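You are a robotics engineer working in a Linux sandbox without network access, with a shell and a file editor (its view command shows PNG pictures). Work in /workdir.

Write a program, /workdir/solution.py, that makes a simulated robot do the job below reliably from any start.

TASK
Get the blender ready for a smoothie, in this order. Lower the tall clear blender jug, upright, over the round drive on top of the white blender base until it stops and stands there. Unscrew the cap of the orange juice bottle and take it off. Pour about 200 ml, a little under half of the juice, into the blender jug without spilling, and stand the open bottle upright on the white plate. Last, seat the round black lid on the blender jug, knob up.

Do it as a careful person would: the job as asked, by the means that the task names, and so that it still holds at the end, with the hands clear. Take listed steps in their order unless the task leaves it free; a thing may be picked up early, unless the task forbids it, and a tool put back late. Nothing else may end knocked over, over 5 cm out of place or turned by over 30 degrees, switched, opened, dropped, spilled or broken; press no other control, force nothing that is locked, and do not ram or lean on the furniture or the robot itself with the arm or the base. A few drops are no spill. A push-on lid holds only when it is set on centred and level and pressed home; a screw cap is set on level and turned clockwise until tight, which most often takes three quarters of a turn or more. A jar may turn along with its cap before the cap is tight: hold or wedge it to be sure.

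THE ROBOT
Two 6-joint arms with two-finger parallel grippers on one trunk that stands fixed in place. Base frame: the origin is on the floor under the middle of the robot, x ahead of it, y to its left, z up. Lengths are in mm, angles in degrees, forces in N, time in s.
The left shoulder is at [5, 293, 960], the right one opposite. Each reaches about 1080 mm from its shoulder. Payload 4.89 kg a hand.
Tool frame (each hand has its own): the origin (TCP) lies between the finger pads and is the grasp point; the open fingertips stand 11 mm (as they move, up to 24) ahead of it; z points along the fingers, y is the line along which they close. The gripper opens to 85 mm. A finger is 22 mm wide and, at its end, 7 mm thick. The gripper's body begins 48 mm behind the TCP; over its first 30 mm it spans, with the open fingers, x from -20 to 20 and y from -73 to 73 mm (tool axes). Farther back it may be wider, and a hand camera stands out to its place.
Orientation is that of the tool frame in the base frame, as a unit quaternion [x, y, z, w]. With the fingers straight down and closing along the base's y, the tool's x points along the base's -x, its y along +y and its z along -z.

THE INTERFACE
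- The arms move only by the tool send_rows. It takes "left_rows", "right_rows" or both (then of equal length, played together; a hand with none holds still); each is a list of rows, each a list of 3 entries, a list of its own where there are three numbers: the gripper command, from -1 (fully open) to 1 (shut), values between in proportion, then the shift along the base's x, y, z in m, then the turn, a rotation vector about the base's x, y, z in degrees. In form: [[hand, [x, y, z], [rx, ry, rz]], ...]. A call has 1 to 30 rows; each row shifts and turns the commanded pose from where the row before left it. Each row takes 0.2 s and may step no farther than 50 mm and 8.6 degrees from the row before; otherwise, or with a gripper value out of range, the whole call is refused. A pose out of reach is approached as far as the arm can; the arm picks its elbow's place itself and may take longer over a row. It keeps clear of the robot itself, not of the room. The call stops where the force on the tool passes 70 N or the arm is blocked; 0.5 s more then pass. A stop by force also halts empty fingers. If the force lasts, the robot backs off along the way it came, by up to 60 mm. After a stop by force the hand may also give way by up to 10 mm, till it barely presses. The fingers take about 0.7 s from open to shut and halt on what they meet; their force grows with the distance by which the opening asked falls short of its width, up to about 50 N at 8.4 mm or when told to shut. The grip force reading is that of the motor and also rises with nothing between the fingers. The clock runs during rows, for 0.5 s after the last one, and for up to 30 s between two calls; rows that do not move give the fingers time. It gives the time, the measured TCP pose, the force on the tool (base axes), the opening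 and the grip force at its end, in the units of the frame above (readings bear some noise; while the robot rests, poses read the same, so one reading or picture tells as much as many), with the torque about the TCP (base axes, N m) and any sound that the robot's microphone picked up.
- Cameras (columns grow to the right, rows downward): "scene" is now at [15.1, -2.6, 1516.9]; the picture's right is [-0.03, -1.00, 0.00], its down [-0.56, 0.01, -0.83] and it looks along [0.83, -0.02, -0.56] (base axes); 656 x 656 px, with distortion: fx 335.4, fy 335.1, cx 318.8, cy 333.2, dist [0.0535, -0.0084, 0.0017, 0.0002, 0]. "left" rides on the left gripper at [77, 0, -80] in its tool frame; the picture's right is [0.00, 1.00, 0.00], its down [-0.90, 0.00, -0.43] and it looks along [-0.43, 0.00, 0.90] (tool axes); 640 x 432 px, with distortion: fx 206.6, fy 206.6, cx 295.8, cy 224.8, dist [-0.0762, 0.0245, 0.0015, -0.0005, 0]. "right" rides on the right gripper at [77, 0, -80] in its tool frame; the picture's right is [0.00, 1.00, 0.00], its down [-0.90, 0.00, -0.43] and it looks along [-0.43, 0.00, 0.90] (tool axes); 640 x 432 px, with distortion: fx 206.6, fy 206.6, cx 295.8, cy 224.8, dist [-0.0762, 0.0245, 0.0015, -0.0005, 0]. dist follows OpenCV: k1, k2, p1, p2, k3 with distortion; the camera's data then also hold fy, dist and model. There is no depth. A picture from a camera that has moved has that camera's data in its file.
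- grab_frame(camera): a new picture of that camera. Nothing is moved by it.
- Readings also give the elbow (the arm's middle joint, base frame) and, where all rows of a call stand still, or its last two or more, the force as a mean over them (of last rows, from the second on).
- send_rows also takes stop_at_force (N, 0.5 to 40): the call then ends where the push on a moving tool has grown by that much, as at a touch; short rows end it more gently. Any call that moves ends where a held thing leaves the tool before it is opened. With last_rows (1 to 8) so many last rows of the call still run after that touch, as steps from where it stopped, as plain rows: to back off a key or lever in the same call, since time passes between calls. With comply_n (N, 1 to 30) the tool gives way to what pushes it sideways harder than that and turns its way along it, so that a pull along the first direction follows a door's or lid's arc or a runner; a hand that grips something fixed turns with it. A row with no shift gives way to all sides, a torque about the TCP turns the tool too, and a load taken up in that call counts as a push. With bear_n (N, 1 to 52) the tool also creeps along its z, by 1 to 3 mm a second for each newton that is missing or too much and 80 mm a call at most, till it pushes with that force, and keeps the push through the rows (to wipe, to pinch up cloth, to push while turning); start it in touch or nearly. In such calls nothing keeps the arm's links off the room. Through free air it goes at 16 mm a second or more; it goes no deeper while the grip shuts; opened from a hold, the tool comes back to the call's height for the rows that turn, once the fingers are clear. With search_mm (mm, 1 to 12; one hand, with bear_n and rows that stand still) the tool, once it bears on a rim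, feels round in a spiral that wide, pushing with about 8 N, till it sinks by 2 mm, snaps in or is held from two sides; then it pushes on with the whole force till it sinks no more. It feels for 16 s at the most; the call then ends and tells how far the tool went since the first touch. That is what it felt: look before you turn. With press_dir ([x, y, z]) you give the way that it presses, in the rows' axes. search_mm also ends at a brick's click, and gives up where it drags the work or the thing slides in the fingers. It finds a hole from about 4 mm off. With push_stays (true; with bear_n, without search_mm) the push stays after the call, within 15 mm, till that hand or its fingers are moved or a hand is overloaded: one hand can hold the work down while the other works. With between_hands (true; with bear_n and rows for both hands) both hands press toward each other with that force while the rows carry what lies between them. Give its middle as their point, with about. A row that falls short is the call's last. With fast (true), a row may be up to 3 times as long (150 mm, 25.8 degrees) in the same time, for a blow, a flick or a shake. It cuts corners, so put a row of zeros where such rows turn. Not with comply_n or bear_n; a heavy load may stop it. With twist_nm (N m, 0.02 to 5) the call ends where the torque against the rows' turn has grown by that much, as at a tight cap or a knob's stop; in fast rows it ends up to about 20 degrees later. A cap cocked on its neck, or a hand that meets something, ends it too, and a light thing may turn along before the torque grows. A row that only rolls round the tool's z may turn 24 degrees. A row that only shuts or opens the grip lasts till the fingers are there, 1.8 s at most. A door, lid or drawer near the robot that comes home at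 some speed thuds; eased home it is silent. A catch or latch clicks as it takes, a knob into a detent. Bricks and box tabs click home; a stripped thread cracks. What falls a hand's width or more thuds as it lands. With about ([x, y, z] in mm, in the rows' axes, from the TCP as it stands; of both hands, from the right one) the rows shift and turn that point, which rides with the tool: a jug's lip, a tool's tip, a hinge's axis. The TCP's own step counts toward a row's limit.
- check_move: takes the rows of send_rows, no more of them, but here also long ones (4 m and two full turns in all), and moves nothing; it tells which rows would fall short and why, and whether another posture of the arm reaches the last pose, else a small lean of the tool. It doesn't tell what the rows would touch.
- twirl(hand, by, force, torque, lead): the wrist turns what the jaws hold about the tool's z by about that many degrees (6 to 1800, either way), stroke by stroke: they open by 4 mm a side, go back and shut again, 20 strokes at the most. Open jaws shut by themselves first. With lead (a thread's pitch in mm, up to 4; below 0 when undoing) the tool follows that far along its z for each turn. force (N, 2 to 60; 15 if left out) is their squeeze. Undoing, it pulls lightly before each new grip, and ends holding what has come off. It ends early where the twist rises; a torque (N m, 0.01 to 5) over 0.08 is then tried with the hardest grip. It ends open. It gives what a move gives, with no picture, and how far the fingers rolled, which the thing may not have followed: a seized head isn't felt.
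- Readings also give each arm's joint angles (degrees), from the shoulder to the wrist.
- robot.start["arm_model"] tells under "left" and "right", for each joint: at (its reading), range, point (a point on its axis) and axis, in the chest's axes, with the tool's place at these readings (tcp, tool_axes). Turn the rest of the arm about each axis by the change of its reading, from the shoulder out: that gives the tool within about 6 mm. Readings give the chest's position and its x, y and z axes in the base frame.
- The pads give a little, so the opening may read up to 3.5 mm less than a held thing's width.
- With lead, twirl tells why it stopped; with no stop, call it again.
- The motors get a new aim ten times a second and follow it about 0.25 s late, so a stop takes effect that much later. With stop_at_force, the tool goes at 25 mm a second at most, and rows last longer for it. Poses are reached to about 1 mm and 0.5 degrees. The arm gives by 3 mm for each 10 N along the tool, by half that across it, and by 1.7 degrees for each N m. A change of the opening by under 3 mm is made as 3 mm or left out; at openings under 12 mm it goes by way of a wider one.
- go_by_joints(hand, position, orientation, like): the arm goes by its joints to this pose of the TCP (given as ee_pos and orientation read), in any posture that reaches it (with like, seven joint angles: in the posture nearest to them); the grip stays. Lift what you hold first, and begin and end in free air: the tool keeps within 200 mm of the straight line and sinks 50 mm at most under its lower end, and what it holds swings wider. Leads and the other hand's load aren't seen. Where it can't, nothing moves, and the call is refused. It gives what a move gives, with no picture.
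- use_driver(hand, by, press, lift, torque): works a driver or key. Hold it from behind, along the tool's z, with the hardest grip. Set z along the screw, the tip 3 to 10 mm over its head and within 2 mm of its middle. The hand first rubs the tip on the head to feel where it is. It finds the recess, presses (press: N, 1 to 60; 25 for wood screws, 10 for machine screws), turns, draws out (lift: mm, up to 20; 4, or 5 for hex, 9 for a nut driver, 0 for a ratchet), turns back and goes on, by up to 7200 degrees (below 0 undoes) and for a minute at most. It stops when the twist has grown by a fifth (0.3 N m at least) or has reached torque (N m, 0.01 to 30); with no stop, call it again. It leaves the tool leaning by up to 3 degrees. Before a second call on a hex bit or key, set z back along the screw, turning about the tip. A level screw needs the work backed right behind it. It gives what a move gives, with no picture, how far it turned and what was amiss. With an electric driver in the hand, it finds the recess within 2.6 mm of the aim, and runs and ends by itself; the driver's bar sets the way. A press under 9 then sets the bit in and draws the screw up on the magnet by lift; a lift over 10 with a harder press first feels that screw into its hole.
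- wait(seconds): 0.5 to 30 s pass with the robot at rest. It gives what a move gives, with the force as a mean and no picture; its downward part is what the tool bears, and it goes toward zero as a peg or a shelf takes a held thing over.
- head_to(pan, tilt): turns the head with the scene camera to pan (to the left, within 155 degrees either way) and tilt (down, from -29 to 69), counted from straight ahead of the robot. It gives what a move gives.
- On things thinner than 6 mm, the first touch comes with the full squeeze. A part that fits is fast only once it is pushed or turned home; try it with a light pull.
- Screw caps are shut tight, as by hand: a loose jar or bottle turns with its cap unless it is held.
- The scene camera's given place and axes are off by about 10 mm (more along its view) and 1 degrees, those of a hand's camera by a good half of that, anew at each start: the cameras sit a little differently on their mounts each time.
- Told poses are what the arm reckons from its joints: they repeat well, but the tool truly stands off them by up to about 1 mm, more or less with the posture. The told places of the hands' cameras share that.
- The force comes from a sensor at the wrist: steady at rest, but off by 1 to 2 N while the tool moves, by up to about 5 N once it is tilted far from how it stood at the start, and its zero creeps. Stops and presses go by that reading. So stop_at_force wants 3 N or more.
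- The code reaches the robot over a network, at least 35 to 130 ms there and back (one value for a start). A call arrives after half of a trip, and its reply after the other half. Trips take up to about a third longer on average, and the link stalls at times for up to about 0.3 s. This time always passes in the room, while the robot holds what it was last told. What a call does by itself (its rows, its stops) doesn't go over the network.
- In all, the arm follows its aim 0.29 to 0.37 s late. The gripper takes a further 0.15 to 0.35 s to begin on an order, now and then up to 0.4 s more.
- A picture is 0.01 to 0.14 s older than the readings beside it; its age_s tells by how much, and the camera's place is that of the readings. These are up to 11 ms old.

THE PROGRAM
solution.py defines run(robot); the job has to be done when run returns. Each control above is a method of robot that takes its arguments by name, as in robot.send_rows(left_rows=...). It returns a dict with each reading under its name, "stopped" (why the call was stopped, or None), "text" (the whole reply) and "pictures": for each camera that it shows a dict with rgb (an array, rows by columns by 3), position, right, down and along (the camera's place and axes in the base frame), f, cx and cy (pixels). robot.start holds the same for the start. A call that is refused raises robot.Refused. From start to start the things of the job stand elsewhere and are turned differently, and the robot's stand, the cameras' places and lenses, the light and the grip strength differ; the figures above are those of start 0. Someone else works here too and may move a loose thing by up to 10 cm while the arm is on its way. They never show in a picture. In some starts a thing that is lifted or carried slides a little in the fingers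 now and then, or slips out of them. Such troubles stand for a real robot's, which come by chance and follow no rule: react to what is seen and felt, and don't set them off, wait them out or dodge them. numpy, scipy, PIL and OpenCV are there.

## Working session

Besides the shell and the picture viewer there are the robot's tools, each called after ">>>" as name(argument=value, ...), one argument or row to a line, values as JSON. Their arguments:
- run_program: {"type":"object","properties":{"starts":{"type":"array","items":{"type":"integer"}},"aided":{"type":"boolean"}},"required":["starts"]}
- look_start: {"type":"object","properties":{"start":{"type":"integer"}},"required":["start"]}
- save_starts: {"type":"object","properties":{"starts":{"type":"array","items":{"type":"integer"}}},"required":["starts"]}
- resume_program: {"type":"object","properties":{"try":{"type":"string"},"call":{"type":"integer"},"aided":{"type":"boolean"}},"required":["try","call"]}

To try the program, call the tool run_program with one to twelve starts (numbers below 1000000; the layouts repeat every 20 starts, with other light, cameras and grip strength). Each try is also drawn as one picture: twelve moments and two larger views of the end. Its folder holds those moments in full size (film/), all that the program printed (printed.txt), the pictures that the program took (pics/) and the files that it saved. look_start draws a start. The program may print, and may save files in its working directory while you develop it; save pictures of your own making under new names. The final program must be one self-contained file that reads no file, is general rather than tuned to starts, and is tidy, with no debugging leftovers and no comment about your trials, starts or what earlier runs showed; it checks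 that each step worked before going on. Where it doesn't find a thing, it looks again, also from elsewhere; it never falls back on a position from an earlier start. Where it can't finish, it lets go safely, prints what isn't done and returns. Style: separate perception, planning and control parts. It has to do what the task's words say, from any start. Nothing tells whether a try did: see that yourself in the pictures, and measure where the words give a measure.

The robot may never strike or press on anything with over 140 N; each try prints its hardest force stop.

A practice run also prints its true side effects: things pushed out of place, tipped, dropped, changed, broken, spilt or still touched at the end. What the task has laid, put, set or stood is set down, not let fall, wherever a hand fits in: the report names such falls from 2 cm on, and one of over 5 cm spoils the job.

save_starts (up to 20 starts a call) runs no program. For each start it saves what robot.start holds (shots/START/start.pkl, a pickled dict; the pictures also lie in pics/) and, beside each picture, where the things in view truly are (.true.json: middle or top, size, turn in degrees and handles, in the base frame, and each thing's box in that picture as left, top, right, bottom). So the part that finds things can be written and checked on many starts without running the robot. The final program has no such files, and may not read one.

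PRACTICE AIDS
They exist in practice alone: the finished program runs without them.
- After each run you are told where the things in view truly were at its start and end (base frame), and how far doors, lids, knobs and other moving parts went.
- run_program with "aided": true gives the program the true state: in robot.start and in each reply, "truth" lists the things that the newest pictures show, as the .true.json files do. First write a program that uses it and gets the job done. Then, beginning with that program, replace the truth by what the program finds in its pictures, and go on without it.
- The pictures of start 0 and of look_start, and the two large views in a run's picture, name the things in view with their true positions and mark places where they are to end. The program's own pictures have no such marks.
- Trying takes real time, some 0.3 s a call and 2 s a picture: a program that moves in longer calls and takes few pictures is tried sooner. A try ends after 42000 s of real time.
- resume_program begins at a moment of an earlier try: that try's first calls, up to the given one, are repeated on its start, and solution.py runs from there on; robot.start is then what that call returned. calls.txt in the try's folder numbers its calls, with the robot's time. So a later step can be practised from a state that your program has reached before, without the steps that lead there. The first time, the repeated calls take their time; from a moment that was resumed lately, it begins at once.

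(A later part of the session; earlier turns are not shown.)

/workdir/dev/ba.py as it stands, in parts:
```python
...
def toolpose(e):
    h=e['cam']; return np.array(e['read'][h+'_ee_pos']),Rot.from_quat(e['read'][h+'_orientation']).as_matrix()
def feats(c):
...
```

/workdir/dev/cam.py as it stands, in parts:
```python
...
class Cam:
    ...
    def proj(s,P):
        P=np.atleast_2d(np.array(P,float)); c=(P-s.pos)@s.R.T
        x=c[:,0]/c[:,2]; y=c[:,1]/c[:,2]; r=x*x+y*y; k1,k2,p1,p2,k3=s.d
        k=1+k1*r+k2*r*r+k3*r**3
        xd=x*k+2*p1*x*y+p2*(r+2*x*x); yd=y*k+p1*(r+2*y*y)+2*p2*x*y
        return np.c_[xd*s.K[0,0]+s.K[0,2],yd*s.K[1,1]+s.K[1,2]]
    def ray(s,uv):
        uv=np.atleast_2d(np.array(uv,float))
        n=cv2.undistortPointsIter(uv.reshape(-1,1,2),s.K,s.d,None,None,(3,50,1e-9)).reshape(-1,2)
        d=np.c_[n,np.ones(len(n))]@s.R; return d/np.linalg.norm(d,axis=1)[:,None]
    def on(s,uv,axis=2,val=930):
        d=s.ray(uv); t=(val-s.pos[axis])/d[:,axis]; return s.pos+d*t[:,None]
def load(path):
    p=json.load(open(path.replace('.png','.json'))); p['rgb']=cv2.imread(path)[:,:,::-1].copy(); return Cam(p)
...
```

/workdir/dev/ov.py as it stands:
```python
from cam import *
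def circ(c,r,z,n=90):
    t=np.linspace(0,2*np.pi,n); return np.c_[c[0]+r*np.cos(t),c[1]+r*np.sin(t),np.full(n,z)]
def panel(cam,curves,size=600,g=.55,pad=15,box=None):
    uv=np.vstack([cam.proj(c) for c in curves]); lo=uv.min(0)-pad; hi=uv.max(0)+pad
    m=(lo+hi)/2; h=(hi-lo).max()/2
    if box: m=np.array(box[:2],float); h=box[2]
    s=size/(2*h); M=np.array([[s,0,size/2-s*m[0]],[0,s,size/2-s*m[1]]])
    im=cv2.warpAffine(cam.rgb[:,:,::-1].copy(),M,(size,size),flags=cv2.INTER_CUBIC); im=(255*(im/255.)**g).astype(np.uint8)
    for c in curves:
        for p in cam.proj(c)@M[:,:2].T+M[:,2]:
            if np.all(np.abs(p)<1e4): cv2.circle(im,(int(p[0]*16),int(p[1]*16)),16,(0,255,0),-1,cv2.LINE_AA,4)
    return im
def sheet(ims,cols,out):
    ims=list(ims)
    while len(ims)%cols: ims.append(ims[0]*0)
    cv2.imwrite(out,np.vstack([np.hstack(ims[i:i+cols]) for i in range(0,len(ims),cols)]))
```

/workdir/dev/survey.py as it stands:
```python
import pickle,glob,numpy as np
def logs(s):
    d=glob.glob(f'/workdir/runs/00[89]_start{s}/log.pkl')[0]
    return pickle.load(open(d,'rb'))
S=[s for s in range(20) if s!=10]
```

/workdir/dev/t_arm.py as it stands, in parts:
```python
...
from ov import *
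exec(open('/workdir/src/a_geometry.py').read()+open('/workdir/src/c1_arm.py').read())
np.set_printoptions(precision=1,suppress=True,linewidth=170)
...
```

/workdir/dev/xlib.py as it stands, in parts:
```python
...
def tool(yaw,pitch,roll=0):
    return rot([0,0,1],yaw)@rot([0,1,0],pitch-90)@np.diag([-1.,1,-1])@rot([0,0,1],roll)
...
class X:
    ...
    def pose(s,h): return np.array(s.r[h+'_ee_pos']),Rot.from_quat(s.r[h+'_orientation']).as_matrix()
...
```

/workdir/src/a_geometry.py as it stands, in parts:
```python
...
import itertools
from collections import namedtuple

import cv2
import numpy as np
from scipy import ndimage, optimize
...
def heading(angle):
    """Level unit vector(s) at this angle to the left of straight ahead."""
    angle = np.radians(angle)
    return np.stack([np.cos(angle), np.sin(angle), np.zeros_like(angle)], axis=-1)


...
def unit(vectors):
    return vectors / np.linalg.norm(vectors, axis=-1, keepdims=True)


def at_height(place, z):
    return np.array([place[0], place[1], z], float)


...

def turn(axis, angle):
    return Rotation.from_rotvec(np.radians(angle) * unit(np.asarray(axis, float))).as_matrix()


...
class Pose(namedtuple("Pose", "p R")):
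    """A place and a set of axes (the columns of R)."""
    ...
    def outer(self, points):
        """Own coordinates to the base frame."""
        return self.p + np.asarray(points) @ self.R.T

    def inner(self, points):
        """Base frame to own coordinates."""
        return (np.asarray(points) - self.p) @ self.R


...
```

```bash
cd /workdir/dev && cat > sil.py <<'EOF'
from ba import *
from scipy import ndimage
BA=pickle.load(open('ba.pkl','rb'))
M0=Rot.from_matrix(np.array([[0,1,0],[-.9,0,-.43],[-.43,0,.9]]).T).as_matrix().T
def toolcam(e,x):
    "camera in tool frame: told pose corrected by x"
    p,R=toolpose(e); c=Cam(e['pic'])
    c.pos=(c.pos+x[:3]@c.R-p)@R; c.R=Rot.from_rotvec(np.radians(x[3:])).as_matrix().T@c.R@R; return c
E={(s,e['cam']):e for s in S for e in logs(s) if e['tag'] in('left0','right0')}
seg=[((545,69),(570,69),11),((574,78),(582,122),(8,-8)),((579,145),(537,250),-11),((250,258),(80,465),13),((385,352),(335,465),-13),((432,350),(460,460),19),((658,319),(708,319),30),((722,323),(760,335),30),((500,110),(458,172),7),((358,231),(400,221),7)]
c=toolcam(E[2,'left'],BA[2,'left']); G=[]
for a,b,x in seg:
    x=np.broadcast_to(x,2); G.append([c.on([a[0]/2.5-.3,a[1]/2.5+229.7],0,x[0])[0],c.on([b[0]/2.5-.3,b[1]/2.5+229.7],0,x[1])[0]])
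G=np.array(G); print(G.reshape(-1,6))
def pts(G,n=8):
    t=np.linspace(0,1,n)[None,:,None]; P=G[:,:1]+t*(G[:,1:]-G[:,:1]); T=np.broadcast_to(G[:,1:]-G[:,:1],P.shape)
    m=np.array([1,-1,1]); return np.r_[P.reshape(-1,3),P.reshape(-1,3)*m],np.r_[T.reshape(-1,3),T.reshape(-1,3)*m]
def edges(c,G,reach):
    P,T=pts(G); uv=c.proj(P); t=c.proj(P+.01*T)-uv; t/=np.linalg.norm(t,axis=1)[:,None]; n=t[:,::-1]*[1,-1]
    g=ndimage.gaussian_filter(c.rgb.mean(2),.7); s=np.arange(-reach,reach+.01,.25)
    q=uv[:,None]+s[None,:,None]*n[:,None]; v=ndimage.map_coordinates(g,q[...,::-1].transpose(2,0,1),order=1,cval=np.nan)
    d=np.abs(np.gradient(v,axis=1)); ok=np.isfinite(d).all(1); d=np.nan_to_num(d); w=np.maximum(d-.5*d.max(1,keepdims=True),0); off=(w*s).sum(1)/(w.sum(1)+1e-9)
    ok&=(d.max(1)>2)&(np.sqrt((w*(s-off[:,None])**2).sum(1)/(w.sum(1)+1e-9))<1.2)
    return uv+off[:,None]*n,n,ok
def seglines(c,G,q):
    "distance of measured points q from projected infinite lines, in px"
    P,T=pts(G); r=c.ray(q); N=np.cross(P-c.pos,T); N/=np.linalg.norm(N,axis=1)[:,None]; return 206*np.sum(N*r,1)/(r@c.R[2])
X={k:BA[k].copy() for k in E}
for it,reach in enumerate((7,5,4,3,3)):
    Q={}
    for k in E:
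        for _ in range(2):
            c=toolcam(E[k],X[k]); q,n,ok=edges(c,G,reach); Q[k]=(c.ray(q)@c.R.T,ok)
            def res1(x,G=G,k=k):
                c=CAM(k,x); P,T=pts(G); N=np.cross(P-c[0],T); N/=np.linalg.norm(N,axis=1)[:,None]
                return (206*np.sum(N*(Q[k][0]@c[1]),1)/Q[k][0][:,2])*Q[k][1]
            c0=toolcam(E[k],np.zeros(6)); globals().setdefault('C0',{})[k]=(c0.pos,c0.R)
            def CAM(k,x): return C0[k][0]+x[:3]@C0[k][1],Rot.from_rotvec(np.radians(x[3:])).as_matrix().T@C0[k][1]
            if it: X[k]=least_squares(lambda x:np.r_[res1(x),(x-BA[k])/[3,3,3,.3,.3,.3]],X[k],loss='soft_l1',f_scale=.3).x
    K=list(E); G0=G.copy()
    def res(z):
        g=z[:G.size].reshape(G.shape); xs=z[G.size:].reshape(-1,6)
        return np.concatenate([np.r_[res1(x,g,k)/3,(x-BA[k])/[.7,1,.7,.08,.07,.06]*.2] for k,x in zip(K,xs)]+[(g-G0).ravel()*.02])
    m=len(res1(X[K[0]]))+6; from scipy.sparse import lil_matrix
    sp=lil_matrix((m*len(K)+G.size,G.size+6*len(K))); sp[:,:G.size]=1
    for i in range(len(K)): sp[i*m:(i+1)*m,G.size+6*i:G.size+6*i+6]=1
    o=least_squares(res,np.r_[G.ravel(),np.ravel([X[k] for k in K])],loss='soft_l1',f_scale=.15,max_nfev=12)
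    G=o.x[:G.size].reshape(G.shape); X=dict(zip(K,o.x[G.size:].reshape(-1,6)))
    R=np.array([res1(X[k],G,k) for k in K]); OK=np.array([Q[k][1] for k in K]); D=np.array([X[k]-BA[k] for k in K])
    print(it,'rms/seg',np.sqrt((R**2).reshape(len(K),2,-1,8).sum((0,1,3))/OK.reshape(len(K),2,-1,8).sum((0,1,3))),'ok',OK.mean().round(2),'diff',D.mean(0),D.std(0),flush=True)
print(G.reshape(-1,6))
Y={k:least_squares(lambda x:res1(x,G,k),X[k],loss='soft_l1',f_scale=.3).x for k in K}; D=np.array([Y[k]-BA[k] for k in K]); print('free',D.mean(0),D.std(0),np.abs(D).max(0))
pickle.dump((G,X,Y),open('sil.pkl','wb'))
EOF
time python3 sil.py
```

```text
[[ 11.   -44.06  -2.5   11.   -38.73  -2.43]
 [  8.   -38.58  -1.46  -8.   -40.27   3.16]
 [-11.   -40.18  -1.37 -11.   -40.52 -29.29]
 [ 13.   -67.81 -49.44  13.   -64.42 -69.25]
 [-13.   -59.5  -46.85 -13.   -57.38 -60.82]
 [ 19.   -34.03 -63.46  19.   -26.94 -72.21]
 [ 30.   -10.01 -66.46  30.    -5.82 -66.43]
 [ 30.    -4.63 -66.77  30.    -1.5  -67.77]
 [  7.   -51.04 -11.18   7.   -51.58 -27.91]
 [  7.   -61.34 -40.3    7.   -55.87 -38.29]]
0 rms/seg [2.3  1.32 1.1  0.66 2.71 2.43 2.34 1.49 1.65 0.81] ok 0.39 diff [-0.04  0.48 -0.1  -0.17  0.04  0.01] [0.51 0.83 0.57 0.48 0.42 0.17]
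1 rms/seg [0.3  0.54 0.44 0.38 0.89 0.81 1.53 0.7  0.24 0.52] ok 0.66 diff [ 0.09  2.53 -1.01  0.02  0.01  0.15] [1.82 2.09 1.26 0.34 0.07 0.75]
2 rms/seg [0.4  0.94 0.28 0.27 0.39 0.39 1.45 0.37 0.21 0.49] ok 0.69 diff [-0.05  0.81  0.13  0.    0.02  0.01] [1.66 2.26 1.99 0.15 0.07 0.13]
3 rms/seg [0.5  0.49 0.26 0.27 0.27 0.36 1.13 0.29 0.21 0.24] ok 0.69 diff [ 0.01  0.79  0.09 -0.01 -0.    0.01] [1.72 2.31 1.94 0.12 0.12 0.12]
4 rms/seg [0.55 0.53 0.3  0.26 0.28 0.29 1.19 0.37 0.19 0.23] ok 0.72 diff [ 0.03 -0.06  0.36 -0.01 -0.    0.01] [1.73 2.31 2.06 0.11 0.1  0.11]
[[ 14.15 -43.81   1.4   13.63 -38.46   1.25]
 [  9.12 -39.71   3.59  -7.95 -39.77   2.17]
 [ -5.5  -39.76  -1.29  -5.39 -39.67 -29.23]
 [ 16.49 -67.56 -49.36  16.97 -64.56 -69.26]
 [ -5.96 -57.23 -46.72  -5.75 -55.3  -60.78]
 [ 20.74 -33.28 -62.6   20.3  -25.97 -71.37]
 [ 21.59 -26.91 -65.02  19.25 -22.03 -60.98]
 [ 16.37   3.4  -54.41  18.12   7.73 -54.85]
 [ 11.2  -52.03 -11.03  11.5  -51.87 -27.78]
 [ 11.95 -62.09 -38.45  11.89 -56.5  -36.35]]
free [ 0.15 -0.09  0.37 -0.04 -0.06  0.04] [1.83 2.36 2.07 0.23 0.24 0.17] [ 6.03  6.04 10.69  0.8   1.23  0.71]
real	1m4.824s
user	1m15.569s
sys	0m0.556s
```

```bash
cd /workdir/dev && cat > t_ov.py <<'EOF'
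from ba import *
from ov import *
BA=pickle.load(open('ba.pkl','rb'))
def cam(e,x):
    c=Cam(e['pic']); c.pos=c.pos+x[:3]@c.R; c.R=Rot.from_rotvec(np.radians(x[3:])).as_matrix().T@c.R; return c
def truth(s):
    T={t['name']:t for e in logs(s) for t in e['truth']}
    a=np.radians(T['blender jug']['yaw']); T['jug']=np.array(T['blender jug']['centre'])-25*np.array([np.cos(a),np.sin(a),0]); return T
if __name__=='__main__':
    ims=[]
    for s in (1,4,13):
        T=truth(s); L={e['tag']:e for e in logs(s)}
        if s==1: print({k:(v.get('size'),v.get('foot_top_z')) for k,v in T.items() if k!='jug'})
        c=cam(L['left3'],BA[s,'left']); ims.append(panel(c,[circ(T['jug'],30,963,24),circ(T['jug'],68,1135,40),circ(T['jug'],50,930,24)],480,.5))
        c=cam(L['left1'],BA[s,'left']); ims.append(panel(c,[circ(T['blender lid']['centre'],72,949,24),circ(T['blender lid']['centre'],25,969,12)],480,.5))
        c=cam(L['left5'],BA[s,'left']); ims.append(panel(c,[circ(T['blender']['centre'],14,1080,12),circ(T['blender']['centre'],55,1080,24)],480,.9,pad=30))
        c=cam(L['right1'],BA[s,'right']); ims.append(panel(c,[circ(T['lid']['centre'],20,1131,16),circ(T['lid']['centre'],35,930,24)],480,.7))
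    sheet(ims,4,'../view/m.png')
EOF
python3 t_ov.py
```

```text
{'blender jug': ([190.0, 136.0, 205.0], [930.0, 1135.0]), 'blender': ([170.0, 170.0, 150.0], [930.0, 1080.0]), 'orange juice bottle': ([72.0, 72.0, 198.0], [930.0, 1128.0]), 'side plate': ([200.0, 197.0, 20.0], [930.0, 950.0]), 'blender lid': ([148.0, 144.0, 39.0], [930.0, 969.0]), 'lid': ([40.0, 40.0, 16.0], [1115.0, 1131.0]), 'sandwich press switch': (None, None), 'blender drive': (None, None), 'sandwich press plate': (None, None), 'blender speed dial': (None, None), 'cereal beaker': ([80.0, 78.0, 110.0], [930.0, 1040.0]), 'sandwich press': ([300.0, 263.0, 67.0], [930.0, 997.0]), 'air fryer timer dial': (None, None), 'bread bin lid': (None, None), 'bread bin': ([380.0, 262.0, 185.0], [930.0, 1115.0])}
```

View /workdir/view/m.png

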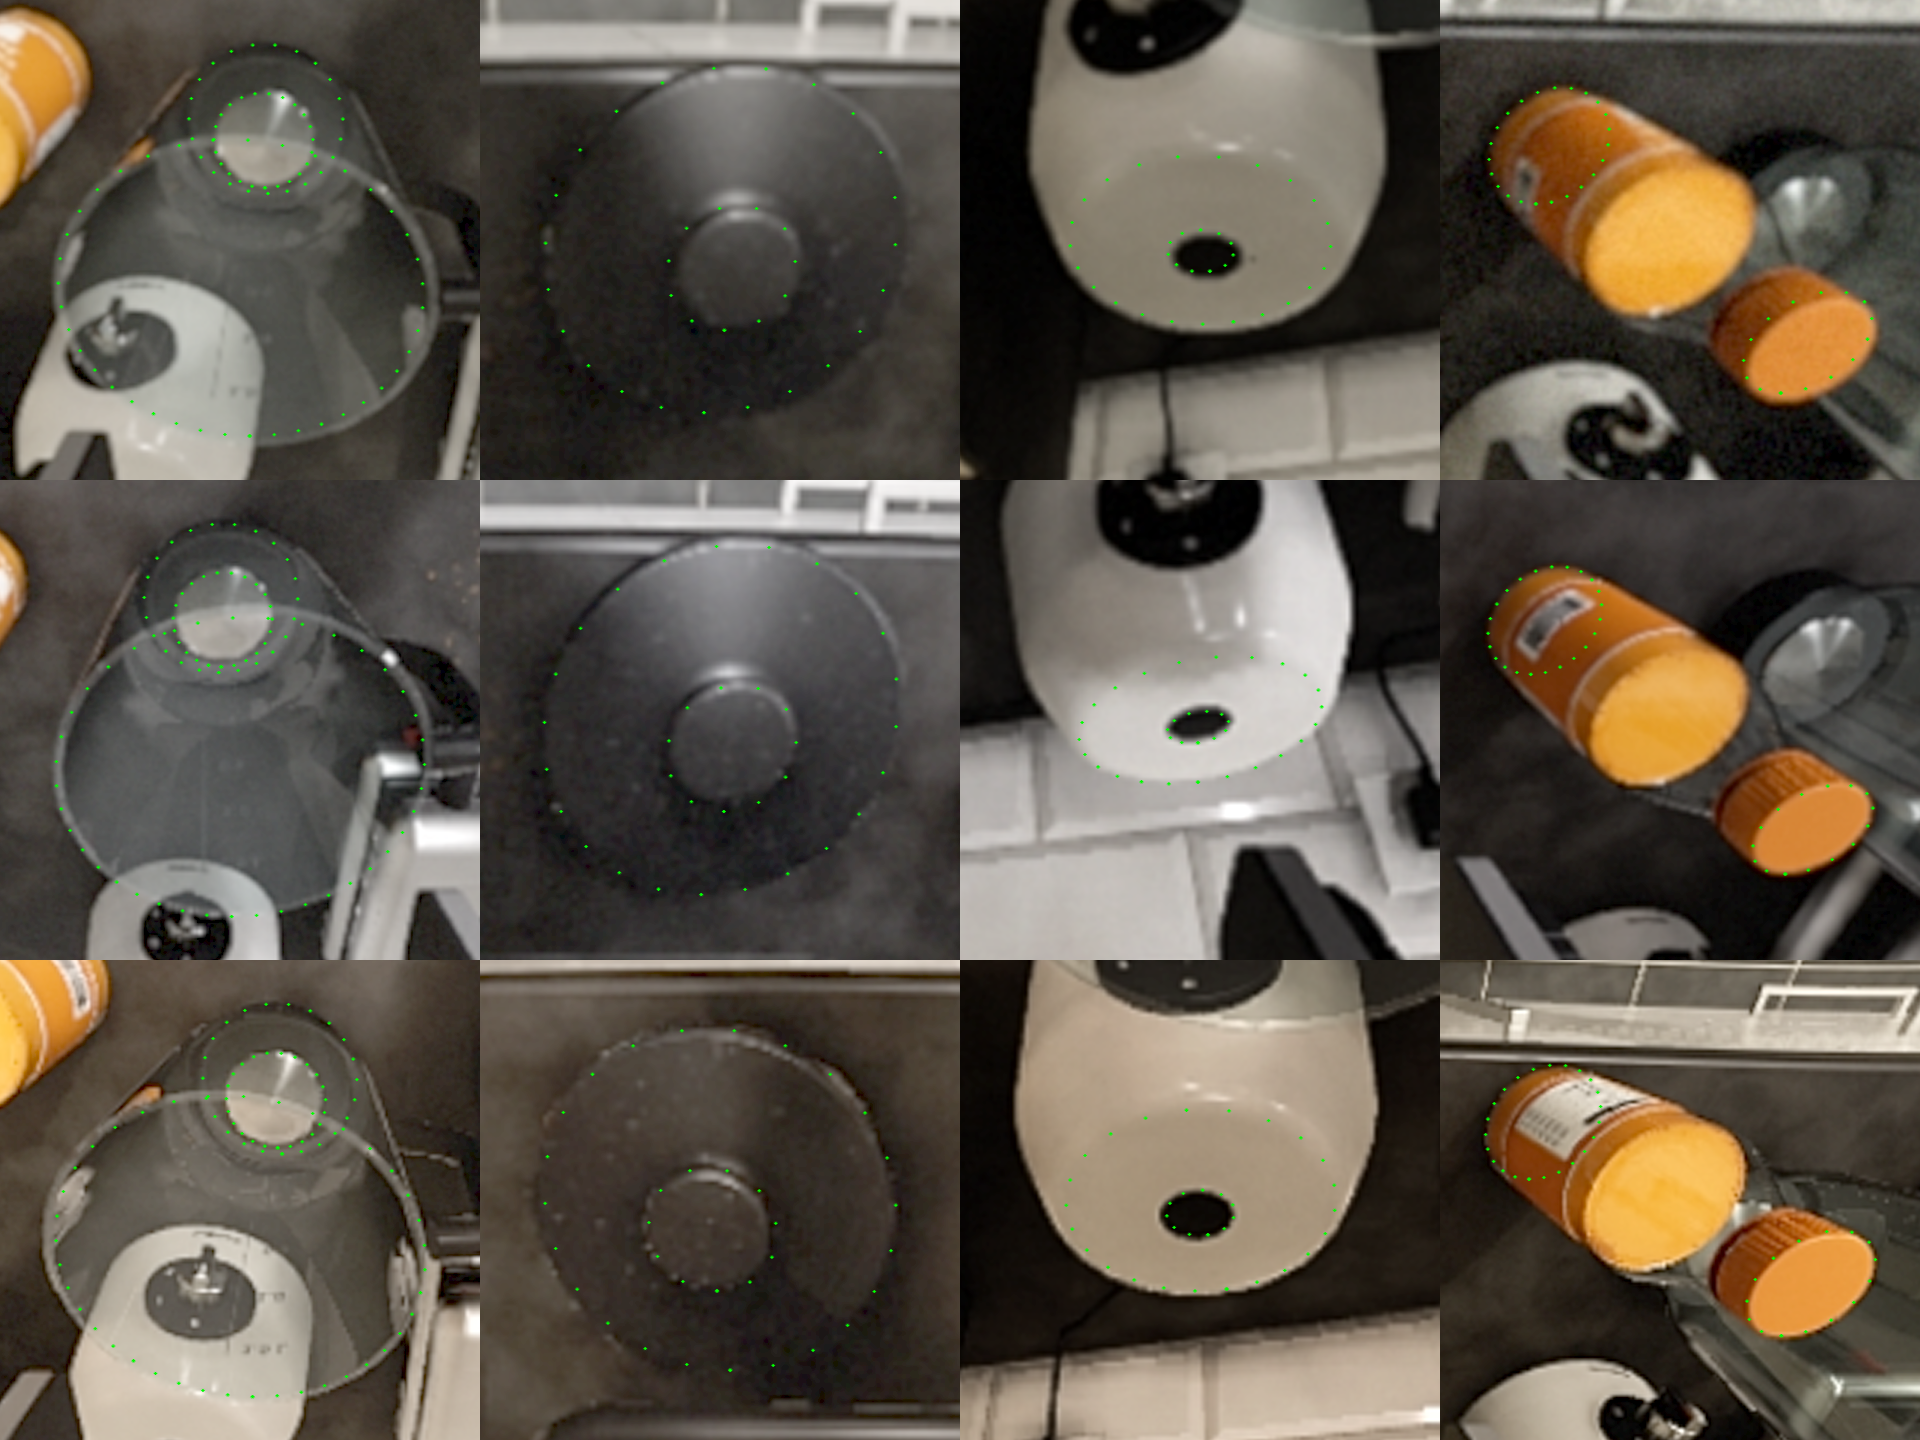

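```bash
cd /workdir/dev && cat > lm.py <<'EOF'
from t_ov import *
from scipy import ndimage
# landmark circles: name, centre getter, r, z, polarity channel
def measure(c,img,C,r,z,reach,far=False,n=36):
    a=np.arange(n)*2*np.pi/n; N=np.c_[np.cos(a),np.sin(a),0*a]; P=np.r_[C[:2],z]+r*N
    d=(P-c.pos)@c.R[2]
    if d.min()<40: return np.zeros((0,3))
    if np.abs(((P-c.pos)@c.R[:2].T)/d[:,None]).max()>1.7: return np.zeros((0,3))
    uv=c.proj(P); t=c.proj(P+.01*np.cross([0,0,1],N))-uv; t/=np.linalg.norm(t,axis=1)[:,None]; nn=t[:,::-1]*[1,-1]
    nn*=np.sign(np.sum(nn*(c.proj(P+.1*N)-uv),1))[:,None]
    s=np.arange(-reach,reach+.01,.25); q=uv[:,None]+s[None,:,None]*nn[:,None]
    v=ndimage.map_coordinates(img,q[...,::-1].transpose(2,0,1),order=1,cval=np.nan)
    g=-np.gradient(v,axis=1); ok=np.isfinite(g).all(1); g=np.nan_to_num(g); w=np.maximum(g-.5*g.max(1,keepdims=True),0); off=(w*s).sum(1)/(w.sum(1)+1e-9)
    ok&=(g.max(1)>3)&(np.sqrt((w*(s-off[:,None])**2).sum(1)/(w.sum(1)+1e-9))<1)&(uv[:,1]<250)
    if far: ok&=np.sum(N*(c.pos-P),1)<0
    return c.ray((uv+off[:,None]*nn)[ok])@c.R.T if ok.sum()>n/4 else np.zeros((0,3))
names=['blender','lid','side plate','jug']; RZ=np.array([[14,1080],[20,1131],[99,950],[30,963]],float)
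X={k:v.copy() for k,v in BA.items()}; data={}
for k in X:
    s,h=k; L=[e for e in logs(s) if e['cam']==h and '_g' not in e['tag']]; T=truth(s); rows=[]
    for e in L:
        c=cam(e,X[k]); c0=Cam(e['pic']); im=ndimage.gaussian_filter(c.rgb.astype(np.float32),(.6,.6,0)); g=im.mean(2)
        for i,(n,img) in enumerate(zip(names,(-g,im[...,0]-im[...,2],g,g))):
            C=np.array(T[n] if n=='jug' else T[n]['centre'],float)
            for r in measure(c,img,C,*RZ[i],3.5,far=n=='lid'): rows.append(np.r_[i,C[:2],r,c0.pos,c0.R.ravel()])
    data[k]=np.array(rows)
def res(x,RZ,D,dC=np.zeros((4,2))):
    i=D[:,0].astype(int); R=D[:,9:].reshape(-1,3,3); p=D[:,6:9]+np.einsum('k,nkj->nj',x[:3],R); d=np.einsum('nk,nkj->nj',D[:,3:6]@Rot.from_rotvec(np.radians(x[3:])).as_matrix().T,R)
    t=(RZ[i,1]-p[:,2])/d[:,2]; q=p[:,:2]+t[:,None]*d[:,:2]-D[:,1:3]-dC[i]; r=np.linalg.norm(q,axis=1); n=q/r[:,None]
    N=np.c_[n,-np.sum(n*d[:,:2],1)/d[:,2]]
    return (r-RZ[i,0])/np.linalg.norm(N,axis=1)/t*206
dC={k:np.zeros((4,2)) for k in X}
for it in range(4):
    for k in X:
        o=least_squares(lambda z:np.r_[res(z[:6],RZ,data[k],z[6:].reshape(4,2))/3,(z[:6]-BA[k])/[2,2,2,.15,.15,.15]*.15,z[6:]*.15/.4],np.r_[X[k],dC[k].ravel()],loss='cauchy',f_scale=.2); X[k]=o.x[:6]; dC[k]=o.x[6:].reshape(4,2)
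    RZ[:,0]=least_squares(lambda z:np.concatenate([res(X[k],np.c_[z,RZ[:,1]],data[k],dC[k]) for k in X]),RZ[:,0],loss='cauchy',f_scale=.5).x
    RZ[2:,1]=least_squares(lambda z:np.concatenate([res(X[k],np.c_[RZ[:,0],np.r_[RZ[:2,1],z]],data[k],dC[k]) for k in X]),RZ[2:,1],loss='cauchy',f_scale=.5).x
    r=np.concatenate([res(X[k],RZ,data[k],dC[k]) for k in X]); i=np.concatenate([data[k][:,0] for k in X])
    D=np.array([X[k]-BA[k] for k in X]); print(RZ.ravel(),[np.median(np.abs(r[i==j])).round(2) for j in range(4)],D.mean(0),D.std(0))
A=np.array(list(X.values())); print(A.mean(0),A.std(0)); pickle.dump(X,open('lm.pkl','wb'))
G,Xs,Y=pickle.load(open('sil.pkl','rb')); D=np.array([Xs[k]-X[k] for k in X]); print('sil-lm',D.mean(0),D.std(0))
for k in list(X)[:6]: print(k,BA[k],X[k],Xs[k])
EOF
time python3 lm.py
```

```text
[  14.57 1080.     19.97 1131.     99.81  950.63   29.18  962.34] [np.float64(0.18), np.float64(0.15), np.float64(0.22), np.float64(0.31)] [-1.03  0.52 -0.44 -0.04  0.16  0.16] [1.55 2.38 1.75 0.12 0.14 0.09]
[  14.64 1080.     19.99 1131.    100.11  950.81   29.07  961.71] [np.float64(0.15), np.float64(0.15), np.float64(0.16), np.float64(0.25)] [-0.64 -0.03 -0.55 -0.11  0.06  0.13] [1.69 2.18 1.18 0.11 0.13 0.09]
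[  14.64 1080.     20.02 1131.    100.21  950.87   29.08  961.15] [np.float64(0.14), np.float64(0.15), np.float64(0.16), np.float64(0.24)] [-0.4  -0.2  -0.52 -0.12  0.03  0.11] [1.74 2.14 1.04 0.11 0.14 0.09]
[  14.63 1080.     20.03 1131.    100.24  950.88   29.1   960.65] [np.float64(0.14), np.float64(0.14), np.float64(0.15), np.float64(0.23)] [-0.27 -0.27 -0.45 -0.11  0.02  0.09] [1.75 2.12 0.99 0.12 0.14 0.09]
[-0.58  1.08 -2.28 -0.32  0.    0.06] [3.85 3.64 5.5  0.33 0.33 0.4 ]
sil-lm [ 0.3   0.22  0.81  0.1  -0.02 -0.08] [0.98 1.51 2.13 0.09 0.11 0.08]
(0, 'left') [ 1.67  7.95  4.78 -0.38 -0.45 -0.85] [ 1.32  5.92  5.87 -0.46 -0.57 -0.73] [ 1.15  3.68  6.19 -0.36 -0.47 -0.81]
(0, 'right') [-7.78  4.14 -4.67 -0.41 -0.16 -0.51] [-7.74  2.4  -5.   -0.73 -0.23 -0.43] [-7.44  3.69 -5.42 -0.71 -0.23 -0.54]
(1, 'left') [-3.15  0.87 -4.02 -0.34  0.02  0.11] [-7.85  0.18 -3.2  -0.25  0.26  0.48] [-5.83 -0.68 -0.82 -0.23 -0.    0.39]
(1, 'right') [-0.61  2.15 -0.66 -0.26 -0.7   0.31] [-1.99 -1.09 -0.22 -0.51 -0.57  0.45] [-1.56 -0.2  -1.19 -0.31 -0.64  0.5 ]
(2, 'left') [-4.55  8.01 -9.38 -0.17  0.26 -0.13] [-3.99  4.31 -8.94 -0.22  0.09 -0.08] [-5.34  3.9  -8.05 -0.15  0.24 -0.14]
(2, 'right') [-1.21  4.64 -2.56  0.42 -0.03 -0.05] [ 0.05  2.94 -3.28  0.15 -0.14 -0.13] [ 0.39  4.48 -2.34  0.06 -0.12 -0.21]
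real	0m10.188s
user	0m10.890s
sys	0m0.385s
```

```bash
cd /workdir/dev && sed -i "s#BA=pickle.load(open('ba.pkl','rb'))#BA=pickle.load(open('lm.pkl','rb'))#" t_ov.py && cp lm.pkl lm0.pkl && python3 lm.py | head -5 && sed -i "s#BA=pickle.load(open('ba.pkl','rb'))#BA=pickle.load(open('lm.pkl','rb'))#; s#enumerate((7,5,4,3,3))#enumerate((7,6,5,4,3,3))#" sil.py && time python3 sil.py
```

```text
[  14.62 1080.     19.97 1131.     99.82  950.66   29.14  962.26] [np.float64(0.19), np.float64(0.15), np.float64(0.21), np.float64(0.32)] [-0.68  0.7   0.06  0.06  0.13  0.07] [0.63 0.84 1.22 0.12 0.08 0.04]
[  14.67 1080.     19.98 1131.    100.11  950.84   29.04  961.6 ] [np.float64(0.15), np.float64(0.15), np.float64(0.16), np.float64(0.26)] [-0.33  0.18 -0.09 -0.01  0.04  0.05] [0.28 0.6  0.49 0.08 0.03 0.02]
[  14.67 1080.     20.   1131.    100.21  950.89   29.06  961.02] [np.float64(0.14), np.float64(0.15), np.float64(0.15), np.float64(0.24)] [-0.11  0.02 -0.05 -0.01  0.01  0.02] [0.25 0.56 0.25 0.07 0.03 0.01]
[  14.66 1080.     20.02 1131.    100.23  950.9    29.08  960.51] [np.float64(0.14), np.float64(0.15), np.float64(0.15), np.float64(0.23)] [ 0.   -0.05  0.02 -0.   -0.    0.01] [0.25 0.56 0.2  0.07 0.03 0.01]
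[-0.58  1.03 -2.26 -0.32 -0.    0.07] [3.93 3.62 5.56 0.33 0.33 0.41]
[[ 11.   -46.2    5.01  11.   -40.54   5.07]
 [  8.   -40.29   5.84  -8.   -41.71   9.59]
 [-11.   -41.55   4.71 -11.   -41.88 -24.4 ]
 [ 13.   -71.62 -44.59  13.   -68.01 -65.67]
 [-13.   -61.7  -42.81 -13.   -59.47 -57.39]
 [ 19.   -35.77 -59.25  19.   -28.15 -68.61]
 [ 30.   -10.09 -61.94  30.    -5.52 -61.91]
 [ 30.    -4.23 -62.27  30.    -0.82 -63.36]
 [  7.   -53.44  -4.46   7.   -54.02 -22.11]
 [  7.   -64.37 -35.2    7.   -58.56 -33.07]]
0 rms/seg [0.59 0.29 0.28 0.4  1.29 0.83 2.21 1.32 0.23 1.08] ok 0.67 diff [ 0.29  0.08 -0.13  0.17 -0.   -0.07] [0.81 1.03 0.89 0.32 0.06 0.1 ]
1 rms/seg [0.5  0.24 0.21 0.21 0.4  0.28 1.2  0.65 0.14 0.2 ] ok 0.79 diff [ 0.29  0.01  0.03  0.05 -0.   -0.08] [0.86 1.17 1.   0.08 0.05 0.08]
2 rms/seg [0.64 0.29 0.21 0.24 0.72 0.34 1.21 0.24 0.14 0.63] ok 0.77 diff [ 0.31  0.38 -0.39  0.03 -0.01 -0.07] [0.88 1.16 1.05 0.12 0.05 0.08]
3 rms/seg [0.62 0.27 0.21 0.21 0.83 0.29 1.11 0.35 0.15 0.39] ok 0.77 diff [ 0.3   0.01  0.02 -0.   -0.01 -0.08] [0.87 1.16 1.01 0.06 0.05 0.08]
4 rms/seg [0.61 0.26 0.21 0.23 0.56 0.25 1.38 0.15 0.14 0.48] ok 0.78 diff [ 0.29  0.02  0.02 -0.   -0.01 -0.08] [0.87 1.17 1.   0.06 0.05 0.08]
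5 rms/seg [0.68 0.29 0.21 0.24 0.45 0.27 0.33 0.14 0.15 0.48] ok 0.84 diff [ 0.3   0.02  0.01 -0.   -0.01 -0.07] [0.94 1.18 1.   0.05 0.08 0.07]
[[  9.51 -46.43   7.97   8.81 -40.86   7.38]
 [  8.38 -42.89   9.55  -8.18 -42.81   9.62]
 [-11.68 -42.99   4.72 -11.66 -42.97 -24.39]
 [ 11.67 -73.86 -44.94  12.28 -70.63 -66.09]
 [-11.89 -61.93 -42.56 -12.73 -60.69 -57.  ]
 [ 16.97 -36.87 -60.25  17.05 -29.06 -69.43]
 [ 12.79 -14.79 -52.67  10.88 -15.2  -51.33]
 [ 10.22   8.56 -50.08  10.4   14.83 -50.15]
 [  6.32 -56.3   -4.44   6.54 -56.25 -22.09]
 [  6.34 -64.38 -33.35   8.19 -58.86 -32.87]]
free [ 0.28  0.02  0.01 -0.   -0.01 -0.09] [0.98 1.18 0.99 0.13 0.12 0.09] [2.56 2.37 2.06 0.27 0.29 0.29]
real	1m18.962s
user	1m33.168s
sys	0m0.505s
```

```bash
cd /workdir/dev && python3 - <<'EOF'
s=open('sil.py').read()
s=s.replace("((545,69),(570,69),11)","((549,69),(567,69),11)").replace("((658,319),(708,319),30),((722,323),(760,335),30)","((662,319),(704,319),10),((724,324),(758,334),10)").replace("((385,352),(335,465),-13)","((380,362),(335,465),-12)").replace("((358,231),(400,221),7)","((362,230),(396,222),7)")
s=s.replace("G=np.array(G); print(G.reshape(-1,6))","""G=np.array(G); Gp,Xp,Yp=pickle.load(open('sil.pkl','rb')); c=toolcam(E[2,'left'],Yp[2,'left'])
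G=np.array([[c.on([p[0]/2.5-.3,p[1]/2.5+229.7],0,xx)[0] for p,xx in zip((a,b),np.broadcast_to(x,2))] for a,b,x in seg]); print(G.reshape(-1,6))""").replace("X={k:BA[k].copy() for k in E}","X={k:Yp[k].copy() for k in E}").replace("(7,6,5,4,3,3)","(4,4,3,3)").replace("[.7,1,.7,.08,.07,.06]*.2","[1,1.2,1,.07,.07,.07]*.1").replace("pickle.dump((G,X,Y),open('sil.pkl','wb'))","pickle.dump((G,X,Y),open('sil2.pkl','wb'))")
s+='''
off=np.array([(C0[k][0]-[77,0,-80])@C0[k][1].T for k in K]); print([np.corrcoef(off[:,i],D[:,i])[0,1].round(2) for i in range(3)],off.std(0),(D[:,:3]+off).std(0))
'''
open('sil2.py','w').write(s)
EOF
time python3 sil2.py
```

```text
[[ 11.   -46.67   4.83  11.   -42.61   4.88]
 [  8.   -41.68   5.66  -8.   -43.07   9.44]
 [-11.   -42.93   4.58 -11.   -43.31 -24.48]
 [ 13.   -72.97 -44.66  13.   -69.42 -65.68]
 [-12.   -62.33 -44.88 -12.   -60.28 -57.76]
 [ 19.   -37.3  -59.32  19.   -29.73 -68.67]
 [ 10.   -14.28 -50.1   10.    -8.83 -50.07]
 [ 10.    -6.21 -50.72  10.    -1.88 -52.02]
 [  7.   -54.81  -4.62   7.   -55.42 -22.23]
 [  7.   -65.21 -35.07   7.   -60.52 -33.38]]
0 rms/seg [0.13 0.16 0.21 0.22 0.27 0.21 0.14 0.11 0.13 0.15] ok 0.86 diff [ 0.27  0.01  0.02 -0.   -0.   -0.09] [0.92 1.17 0.99 0.1  0.08 0.09]
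1 rms/seg [0.13 0.23 0.21 0.23 0.21 0.26 0.14 0.1  0.14 0.15] ok 0.86 diff [ 0.27 -0.    0.02 -0.   -0.   -0.09] [0.92 1.17 0.99 0.1  0.08 0.09]
2 rms/seg [0.13 0.22 0.21 0.22 0.21 0.23 0.14 0.11 0.15 0.15] ok 0.86 diff [ 0.27 -0.    0.02 -0.   -0.   -0.09] [0.93 1.17 0.99 0.1  0.08 0.08]
3 rms/seg [0.13 0.22 0.21 0.23 0.21 0.24 0.14 0.1  0.15 0.15] ok 0.86 diff [ 0.27 -0.    0.02 -0.   -0.   -0.09] [0.93 1.17 0.99 0.1  0.08 0.08]
[[  9.78 -46.67   7.37   9.54 -42.62   7.58]
 [  7.96 -42.7    9.27  -8.   -42.62   9.18]
 [-11.08 -42.71   4.58 -11.09 -42.71 -24.48]
 [ 12.3  -73.24 -44.71  12.84 -70.1  -65.78]
 [-11.78 -61.63 -44.82 -12.11 -60.19 -57.76]
 [ 17.28 -37.44 -59.46  17.42 -29.66 -68.62]
 [ 10.67 -14.26 -50.26  10.49  -8.81 -50.17]
 [ 10.46  -6.18 -50.61  10.47  -1.81 -51.79]
 [  6.86 -55.89  -4.63   7.03 -55.87 -22.23]
 [  7.03 -65.46 -34.35   7.16 -60.73 -32.75]]
free [ 0.25 -0.    0.02 -0.    0.   -0.1 ] [0.97 1.17 0.98 0.14 0.11 0.09] [2.49 2.35 2.12 0.32 0.27 0.3 ]
[np.float64(-0.66), np.float64(-0.88), np.float64(-0.73)] [0.59 0.85 0.77] [0.73 0.58 0.67]
real	0m32.280s
user	0m37.748s
sys	0m0.485s
```

```bash
cd /workdir && cat > src/b1_view.py <<'EOF'


# ======================================================================================
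# Perception
# ======================================================================================

class View:
    """One picture with its camera, read at places given in the base frame.

    mount corrects the told camera pose: a shift and a rotation vector in the camera's own axes.
    Places in the picture are complex numbers, column + 1j * row.
    """

    def __init__(self, picture, mount=np.zeros(6)):
        axes = Rotation.from_matrix(np.array([picture["right"], picture["down"], picture["along"]]).T)
        told = Pose(np.array(picture["position"], float), axes.as_matrix())
        self.pose = Pose(told.outer(mount[:3]), (axes * Rotation.from_rotvec(mount[3:], degrees=True)).as_matrix())
        self.picture = picture

    @cached_property
    def colour(self):
        return ndimage.gaussian_filter(self.picture["rgb"].astype(np.float32), (0.7, 0.7, 0))

    @cached_property
    def light(self):
        return self.colour.mean(axis=2)

    @cached_property
    def orange(self):
        """About 1 on juice, label and cap, and about 0 on white, grey and black things."""
        red, blue = self.colour[..., 0], self.colour[..., 2]
        return np.clip((red - blue - 0.3 * red - 6) / (0.3 * red + 20), 0, 1)

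    @cached_property
    def light_edges(self):
        return self.edges(self.light, 1.5)

    @cached_property
    def orange_edges(self):
        return self.edges(self.colour[..., 0] - self.colour[..., 2], 6.0)

    @staticmethod
    def edges(image, floor):
        """The gradient, scaled so that it is about 1 long on every edge that is steeper than floor."""
        down, right = np.gradient(ndimage.gaussian_filter(image, 0.5))
        return (right + 1j * down) / (ndimage.maximum_filter(np.hypot(right, down), 5) + floor)

    def pixels(self, points):
        local = self.pose.inner(points)
        depth = np.maximum(local[..., 2], 1e-3)
        x, y = local[..., 0] / depth, local[..., 1] / depth
        k1, k2, p1, p2, k3 = self.picture["dist"]
        r2 = np.minimum(x * x + y * y, 4.0)
        scale = 1 + r2 * (k1 + r2 * (k2 + r2 * k3))
        column = self.picture["f"] * (x * scale + 2 * p1 * x * y + p2 * (r2 + 2 * x * x)) + self.picture["cx"]
        row = self.picture["fy"] * (y * scale + 2 * p2 * x * y + p1 * (r2 + 2 * y * y)) + self.picture["cy"]
        return column + 1j * row

    @staticmethod
    def read(image, pixels, outside=0.0):
        return ndimage.map_coordinates(image, [pixels.imag, pixels.real], order=1, cval=outside)

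    def at(self, image, points):
        return self.read(image, self.pixels(points))

    def course(self, points, tangents):
        """Where a curve's points lie in the picture, and the curve's direction there."""
        pixels = self.pixels(points)
        step = self.pixels(points + 0.1 * unit(tangents)) - pixels
        return pixels, step / (np.abs(step) + 1e-9)

    def step(self, edges, points, tangents):
        """How clearly an edge follows a curve: 1 if the picture is higher on its left, -1 if on its right."""
        pixels, direction = self.course(points, tangents)
        gradient = self.read(edges, pixels) / (direction + 1e-9)
        return -gradient.imag * np.abs(gradient.imag) / (np.abs(gradient) + 1e-6)

    def line(self, points, tangents, width):
        """How clearly a line of this width (mm) follows a curve: 1 for a pale one, -1 for a dark one."""
        pixels, direction = self.course(points, tangents)
        half = np.maximum(0.5 * width * self.picture["f"] / np.linalg.norm(points - self.pose.p, axis=-1), 1.2)
        left, right = ((self.read(self.light_edges, pixels + side * 1j * half * direction) / (direction + 1e-9)).imag
                       for side in (-1, 1))
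        return np.maximum(np.minimum(left, -right), 0) - np.maximum(np.minimum(-left, right), 0)


def find_room(view):
    """The room's frame, from the counter's front edge and its end at the side wall, in the head's picture."""
    light = np.log(view.light + 10)

    def sharpest_drop(offsets, points, width):
        profile = view.at(light, points)
        drop = ndimage.uniform_filter1d(np.clip(profile[:-width] - profile[width:], -1, 2).mean(axis=1), width - 1)
        return offsets[drop.argmax() + width // 2], drop.max()

    xs, ys = np.arange(300, 700, 2.0), np.arange(-900, -400, 2.0)
    front, front_drop = sharpest_drop(xs, grid(xs, np.arange(-400, 500, 15.0), [COUNTER_Z - COUNTER_THICK])[:, :, 0], 6)
    wall, wall_drop = sharpest_drop(ys, grid(front + np.arange(20, 240, 6.0), ys, [COUNTER_Z])[:, :, 0].swapaxes(0, 1), 4)
    if min(front_drop, wall_drop) < 0.3:
        return None
    return Pose(np.array([front, wall, 0.0]), np.eye(3))


# Straight stretches of the open gripper's outline as its own camera sees it: one side, tool frame, dark to the right.
GRIPPER_EDGES = np.array([
    [[9.8, -46.7, 7.4], [9.5, -42.6, 7.6]], [[8.0, -42.7, 9.25], [-8.0, -42.6, 9.2]],
    [[-11.1, -42.7, 4.6], [-11.1, -42.7, -24.5]], [[12.85, -70.1, -65.8], [12.3, -73.25, -44.7]],
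    [[-11.8, -61.6, -44.8], [-12.1, -60.2, -57.8]], [[17.4, -29.65, -68.6], [17.3, -37.45, -59.45]],
    [[10.65, -14.3, -50.25], [10.5, -8.8, -50.15]], [[10.45, -6.2, -50.6], [10.45, -1.8, -51.8]],
    [[7.0, -55.85, -22.2], [6.85, -55.9, -4.6]], [[7.0, -65.45, -34.35], [7.15, -60.75, -32.75]]])


def find_mount(picture, tool):
    """How a hand's camera really sits, from the outline of its open gripper against a pale background."""
    ends = tool.outer(np.concatenate([GRIPPER_EDGES, GRIPPER_EDGES[:, ::-1] * [1, -1, 1]]))
    tangents = np.repeat(ends[:, 1] - ends[:, 0], 8, axis=0)
    points = np.repeat(ends[:, 0], 8, axis=0) + np.tile(np.linspace(0, 1, 8), len(ends))[:, None] * tangents
    view = View(picture)
    blurred = view.edges(ndimage.gaussian_filter(view.light, 3), 2.0)
    shifts = grid(*3 * [np.arange(-15, 16, 1.5)]).reshape(-1, 3)
    fits = view.step(blurred, points - (shifts @ view.pose.R.T)[:, None], tangents).sum(axis=1)
    mount = np.r_[shifts[fits.argmax()], 0, 0, 0]
    for reach in (7, 5, 3, 3):
        pixels, direction = View(picture, mount).course(points, tangents)
        offsets = np.arange(-reach, reach + 0.1, 0.25)
        profile = view.read(view.light, pixels[:, None] + 1j * direction[:, None] * offsets, np.nan)
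        fall = np.nan_to_num(-np.gradient(profile, axis=1))
        weight = np.maximum(fall - 0.5 * fall.max(axis=1, keepdims=True), 0) + 1e-9
        found = pixels + 1j * direction * (weight @ offsets) / weight.sum(axis=1)
        clear = (fall.max(axis=1) > 2) & np.isfinite(profile).all(axis=1)

        def misfit(trial):
            gaps = ((View(picture, trial).pixels(points) - found) / direction).imag[clear]
            return np.r_[gaps, trial / [10, 10, 10, 1, 1, 1]]

        mount = optimize.least_squares(misfit, mount, loss="soft_l1", f_scale=0.3).x
    return mount if np.sum(np.abs(misfit(mount)) < 0.7) > 0.5 * len(points) else None
EOF
python3 - <<'EOF'
p='/workdir/src/a_geometry.py'; s=open(p).read()
s=s.replace("from collections import namedtuple\n","from collections import namedtuple\nfrom functools import cached_property\n").replace("import cv2\n","")
s=s.replace("def turn(axis, angle):",'''def grid(xs, ys, zs):
    """All places with these coordinates, indexed by x, y and z."""
    return np.stack(np.meshgrid(xs, ys, zs, indexing="ij"), axis=-1).astype(float)


def turn(axis, angle):''')
open(p,'w').write(s)
EOF
cat > dev/lib.py <<'EOF'
import sys,pickle,time,glob,cv2,os
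sys.path.insert(0,'/workdir/dev')
for _f in sorted(glob.glob('/workdir/src/*.py'),key=lambda f:os.path.basename(f).replace('a_','a1')): exec(compile(open(_f).read(),_f,'exec'))
np.set_printoptions(precision=2,suppress=True,linewidth=170)
from survey import logs,S
def toolpose(e):
    h=e['cam']; return Pose(np.array(e['read'][h+'_ee_pos']),Rotation.from_quat(e['read'][h+'_orientation']).as_matrix())
def truth(L):
    T={t['name']:t for e in L for t in e['truth']}; f=lambda n:at_height(T[n]['centre'],930)
    return dict(jug=f('blender jug')-25*heading(T['blender jug']['yaw']),handle=T['blender jug']['yaw'],base=f('blender'),bottle=f('lid'),plate=f('side plate'),lid=f('blender lid'))
def crop(v,curves,size=480,g=.55,pad=12,dots=True):
    uv=np.concatenate([v.pixels(c).ravel() for c in curves]); m=(uv.real.max()+uv.real.min())/2+.5j*(uv.imag.max()+uv.imag.min()); h=max(np.ptp(uv.real),np.ptp(uv.imag))/2+pad
    s=size/(2*h); M=np.array([[s,0,size/2-s*m.real],[0,s,size/2-s*m.imag]])
    im=cv2.warpAffine(v.picture['rgb'][:,:,::-1].copy(),M,(size,size),flags=cv2.INTER_CUBIC); im=(255*(im/255.)**g).astype(np.uint8)
    if dots:
      for p in (uv-m)*s+size/2*(1+1j):
        if abs(p)<1e4: cv2.circle(im,(int(p.real*16),int(p.imag*16)),16,(0,255,0),-1,cv2.LINE_AA,4)
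    return im
def sheet(ims,cols,out='/workdir/view/m.png'):
    ims=list(ims)
    while len(ims)%cols: ims.append(ims[0]*0)
    cv2.imwrite(out,np.vstack([np.hstack(ims[i:i+cols]) for i in range(0,len(ims),cols)]))
def label(im,t): return cv2.putText(np.ascontiguousarray(im),t,(5,18),0,.55,(0,255,255),1)
EOF
cat > dev/t_mount.py <<'EOF'
from lib import *
Y=pickle.load(open('sil2.pkl','rb'))[2]; out={}; D=[]; rooms=pickle.load(open('rooms.pkl','rb'))
for s in S:
    L=logs(s); r=find_room(View(L[0]['pic'])); print(s,r.p[:2]-rooms[s][1:3],end=' ')
    for e in L:
        if e['tag'] in('left0','right0'):
            t=time.time(); m=find_mount(e['pic'],toolpose(e)); out[s,e['cam']]=m
            if m is None: print('FAIL',e['cam'],end=' ')
            else: D.append(m-Y[s,e['cam']])
print(np.mean(D,0),np.std(D,0),np.abs(D).max(0),time.time()-t); pickle.dump(out,open('mounts.pkl','wb'))
EOF
cd dev && python3 t_mount.py
```

```text
0 [0. 0.] 1 [ 0. 12.] 2 [2. 0.] 3 [  0. -10.] 4 [0. 6.] 5 [  0. -12.] 6 [2. 0.] 7 [2. 0.] 8 [ 2. -8.] 9 [0. 0.] 11 [0. 6.] 12 [0. 6.] 13 [0. 6.] 14 [  0. -10.] 15 [ 2. -4.] 16 [-2. 10.] 17 [2. 2.] 18 [ 0. -4.] 19 [ 0. -6.] [-0.01  0.01  0.01  0.    0.   -0.  ] [0.02 0.02 0.01 0.01 0.01 0.01] [0.06 0.07 0.03 0.04 0.02 0.01] 0.3709406852722168
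```

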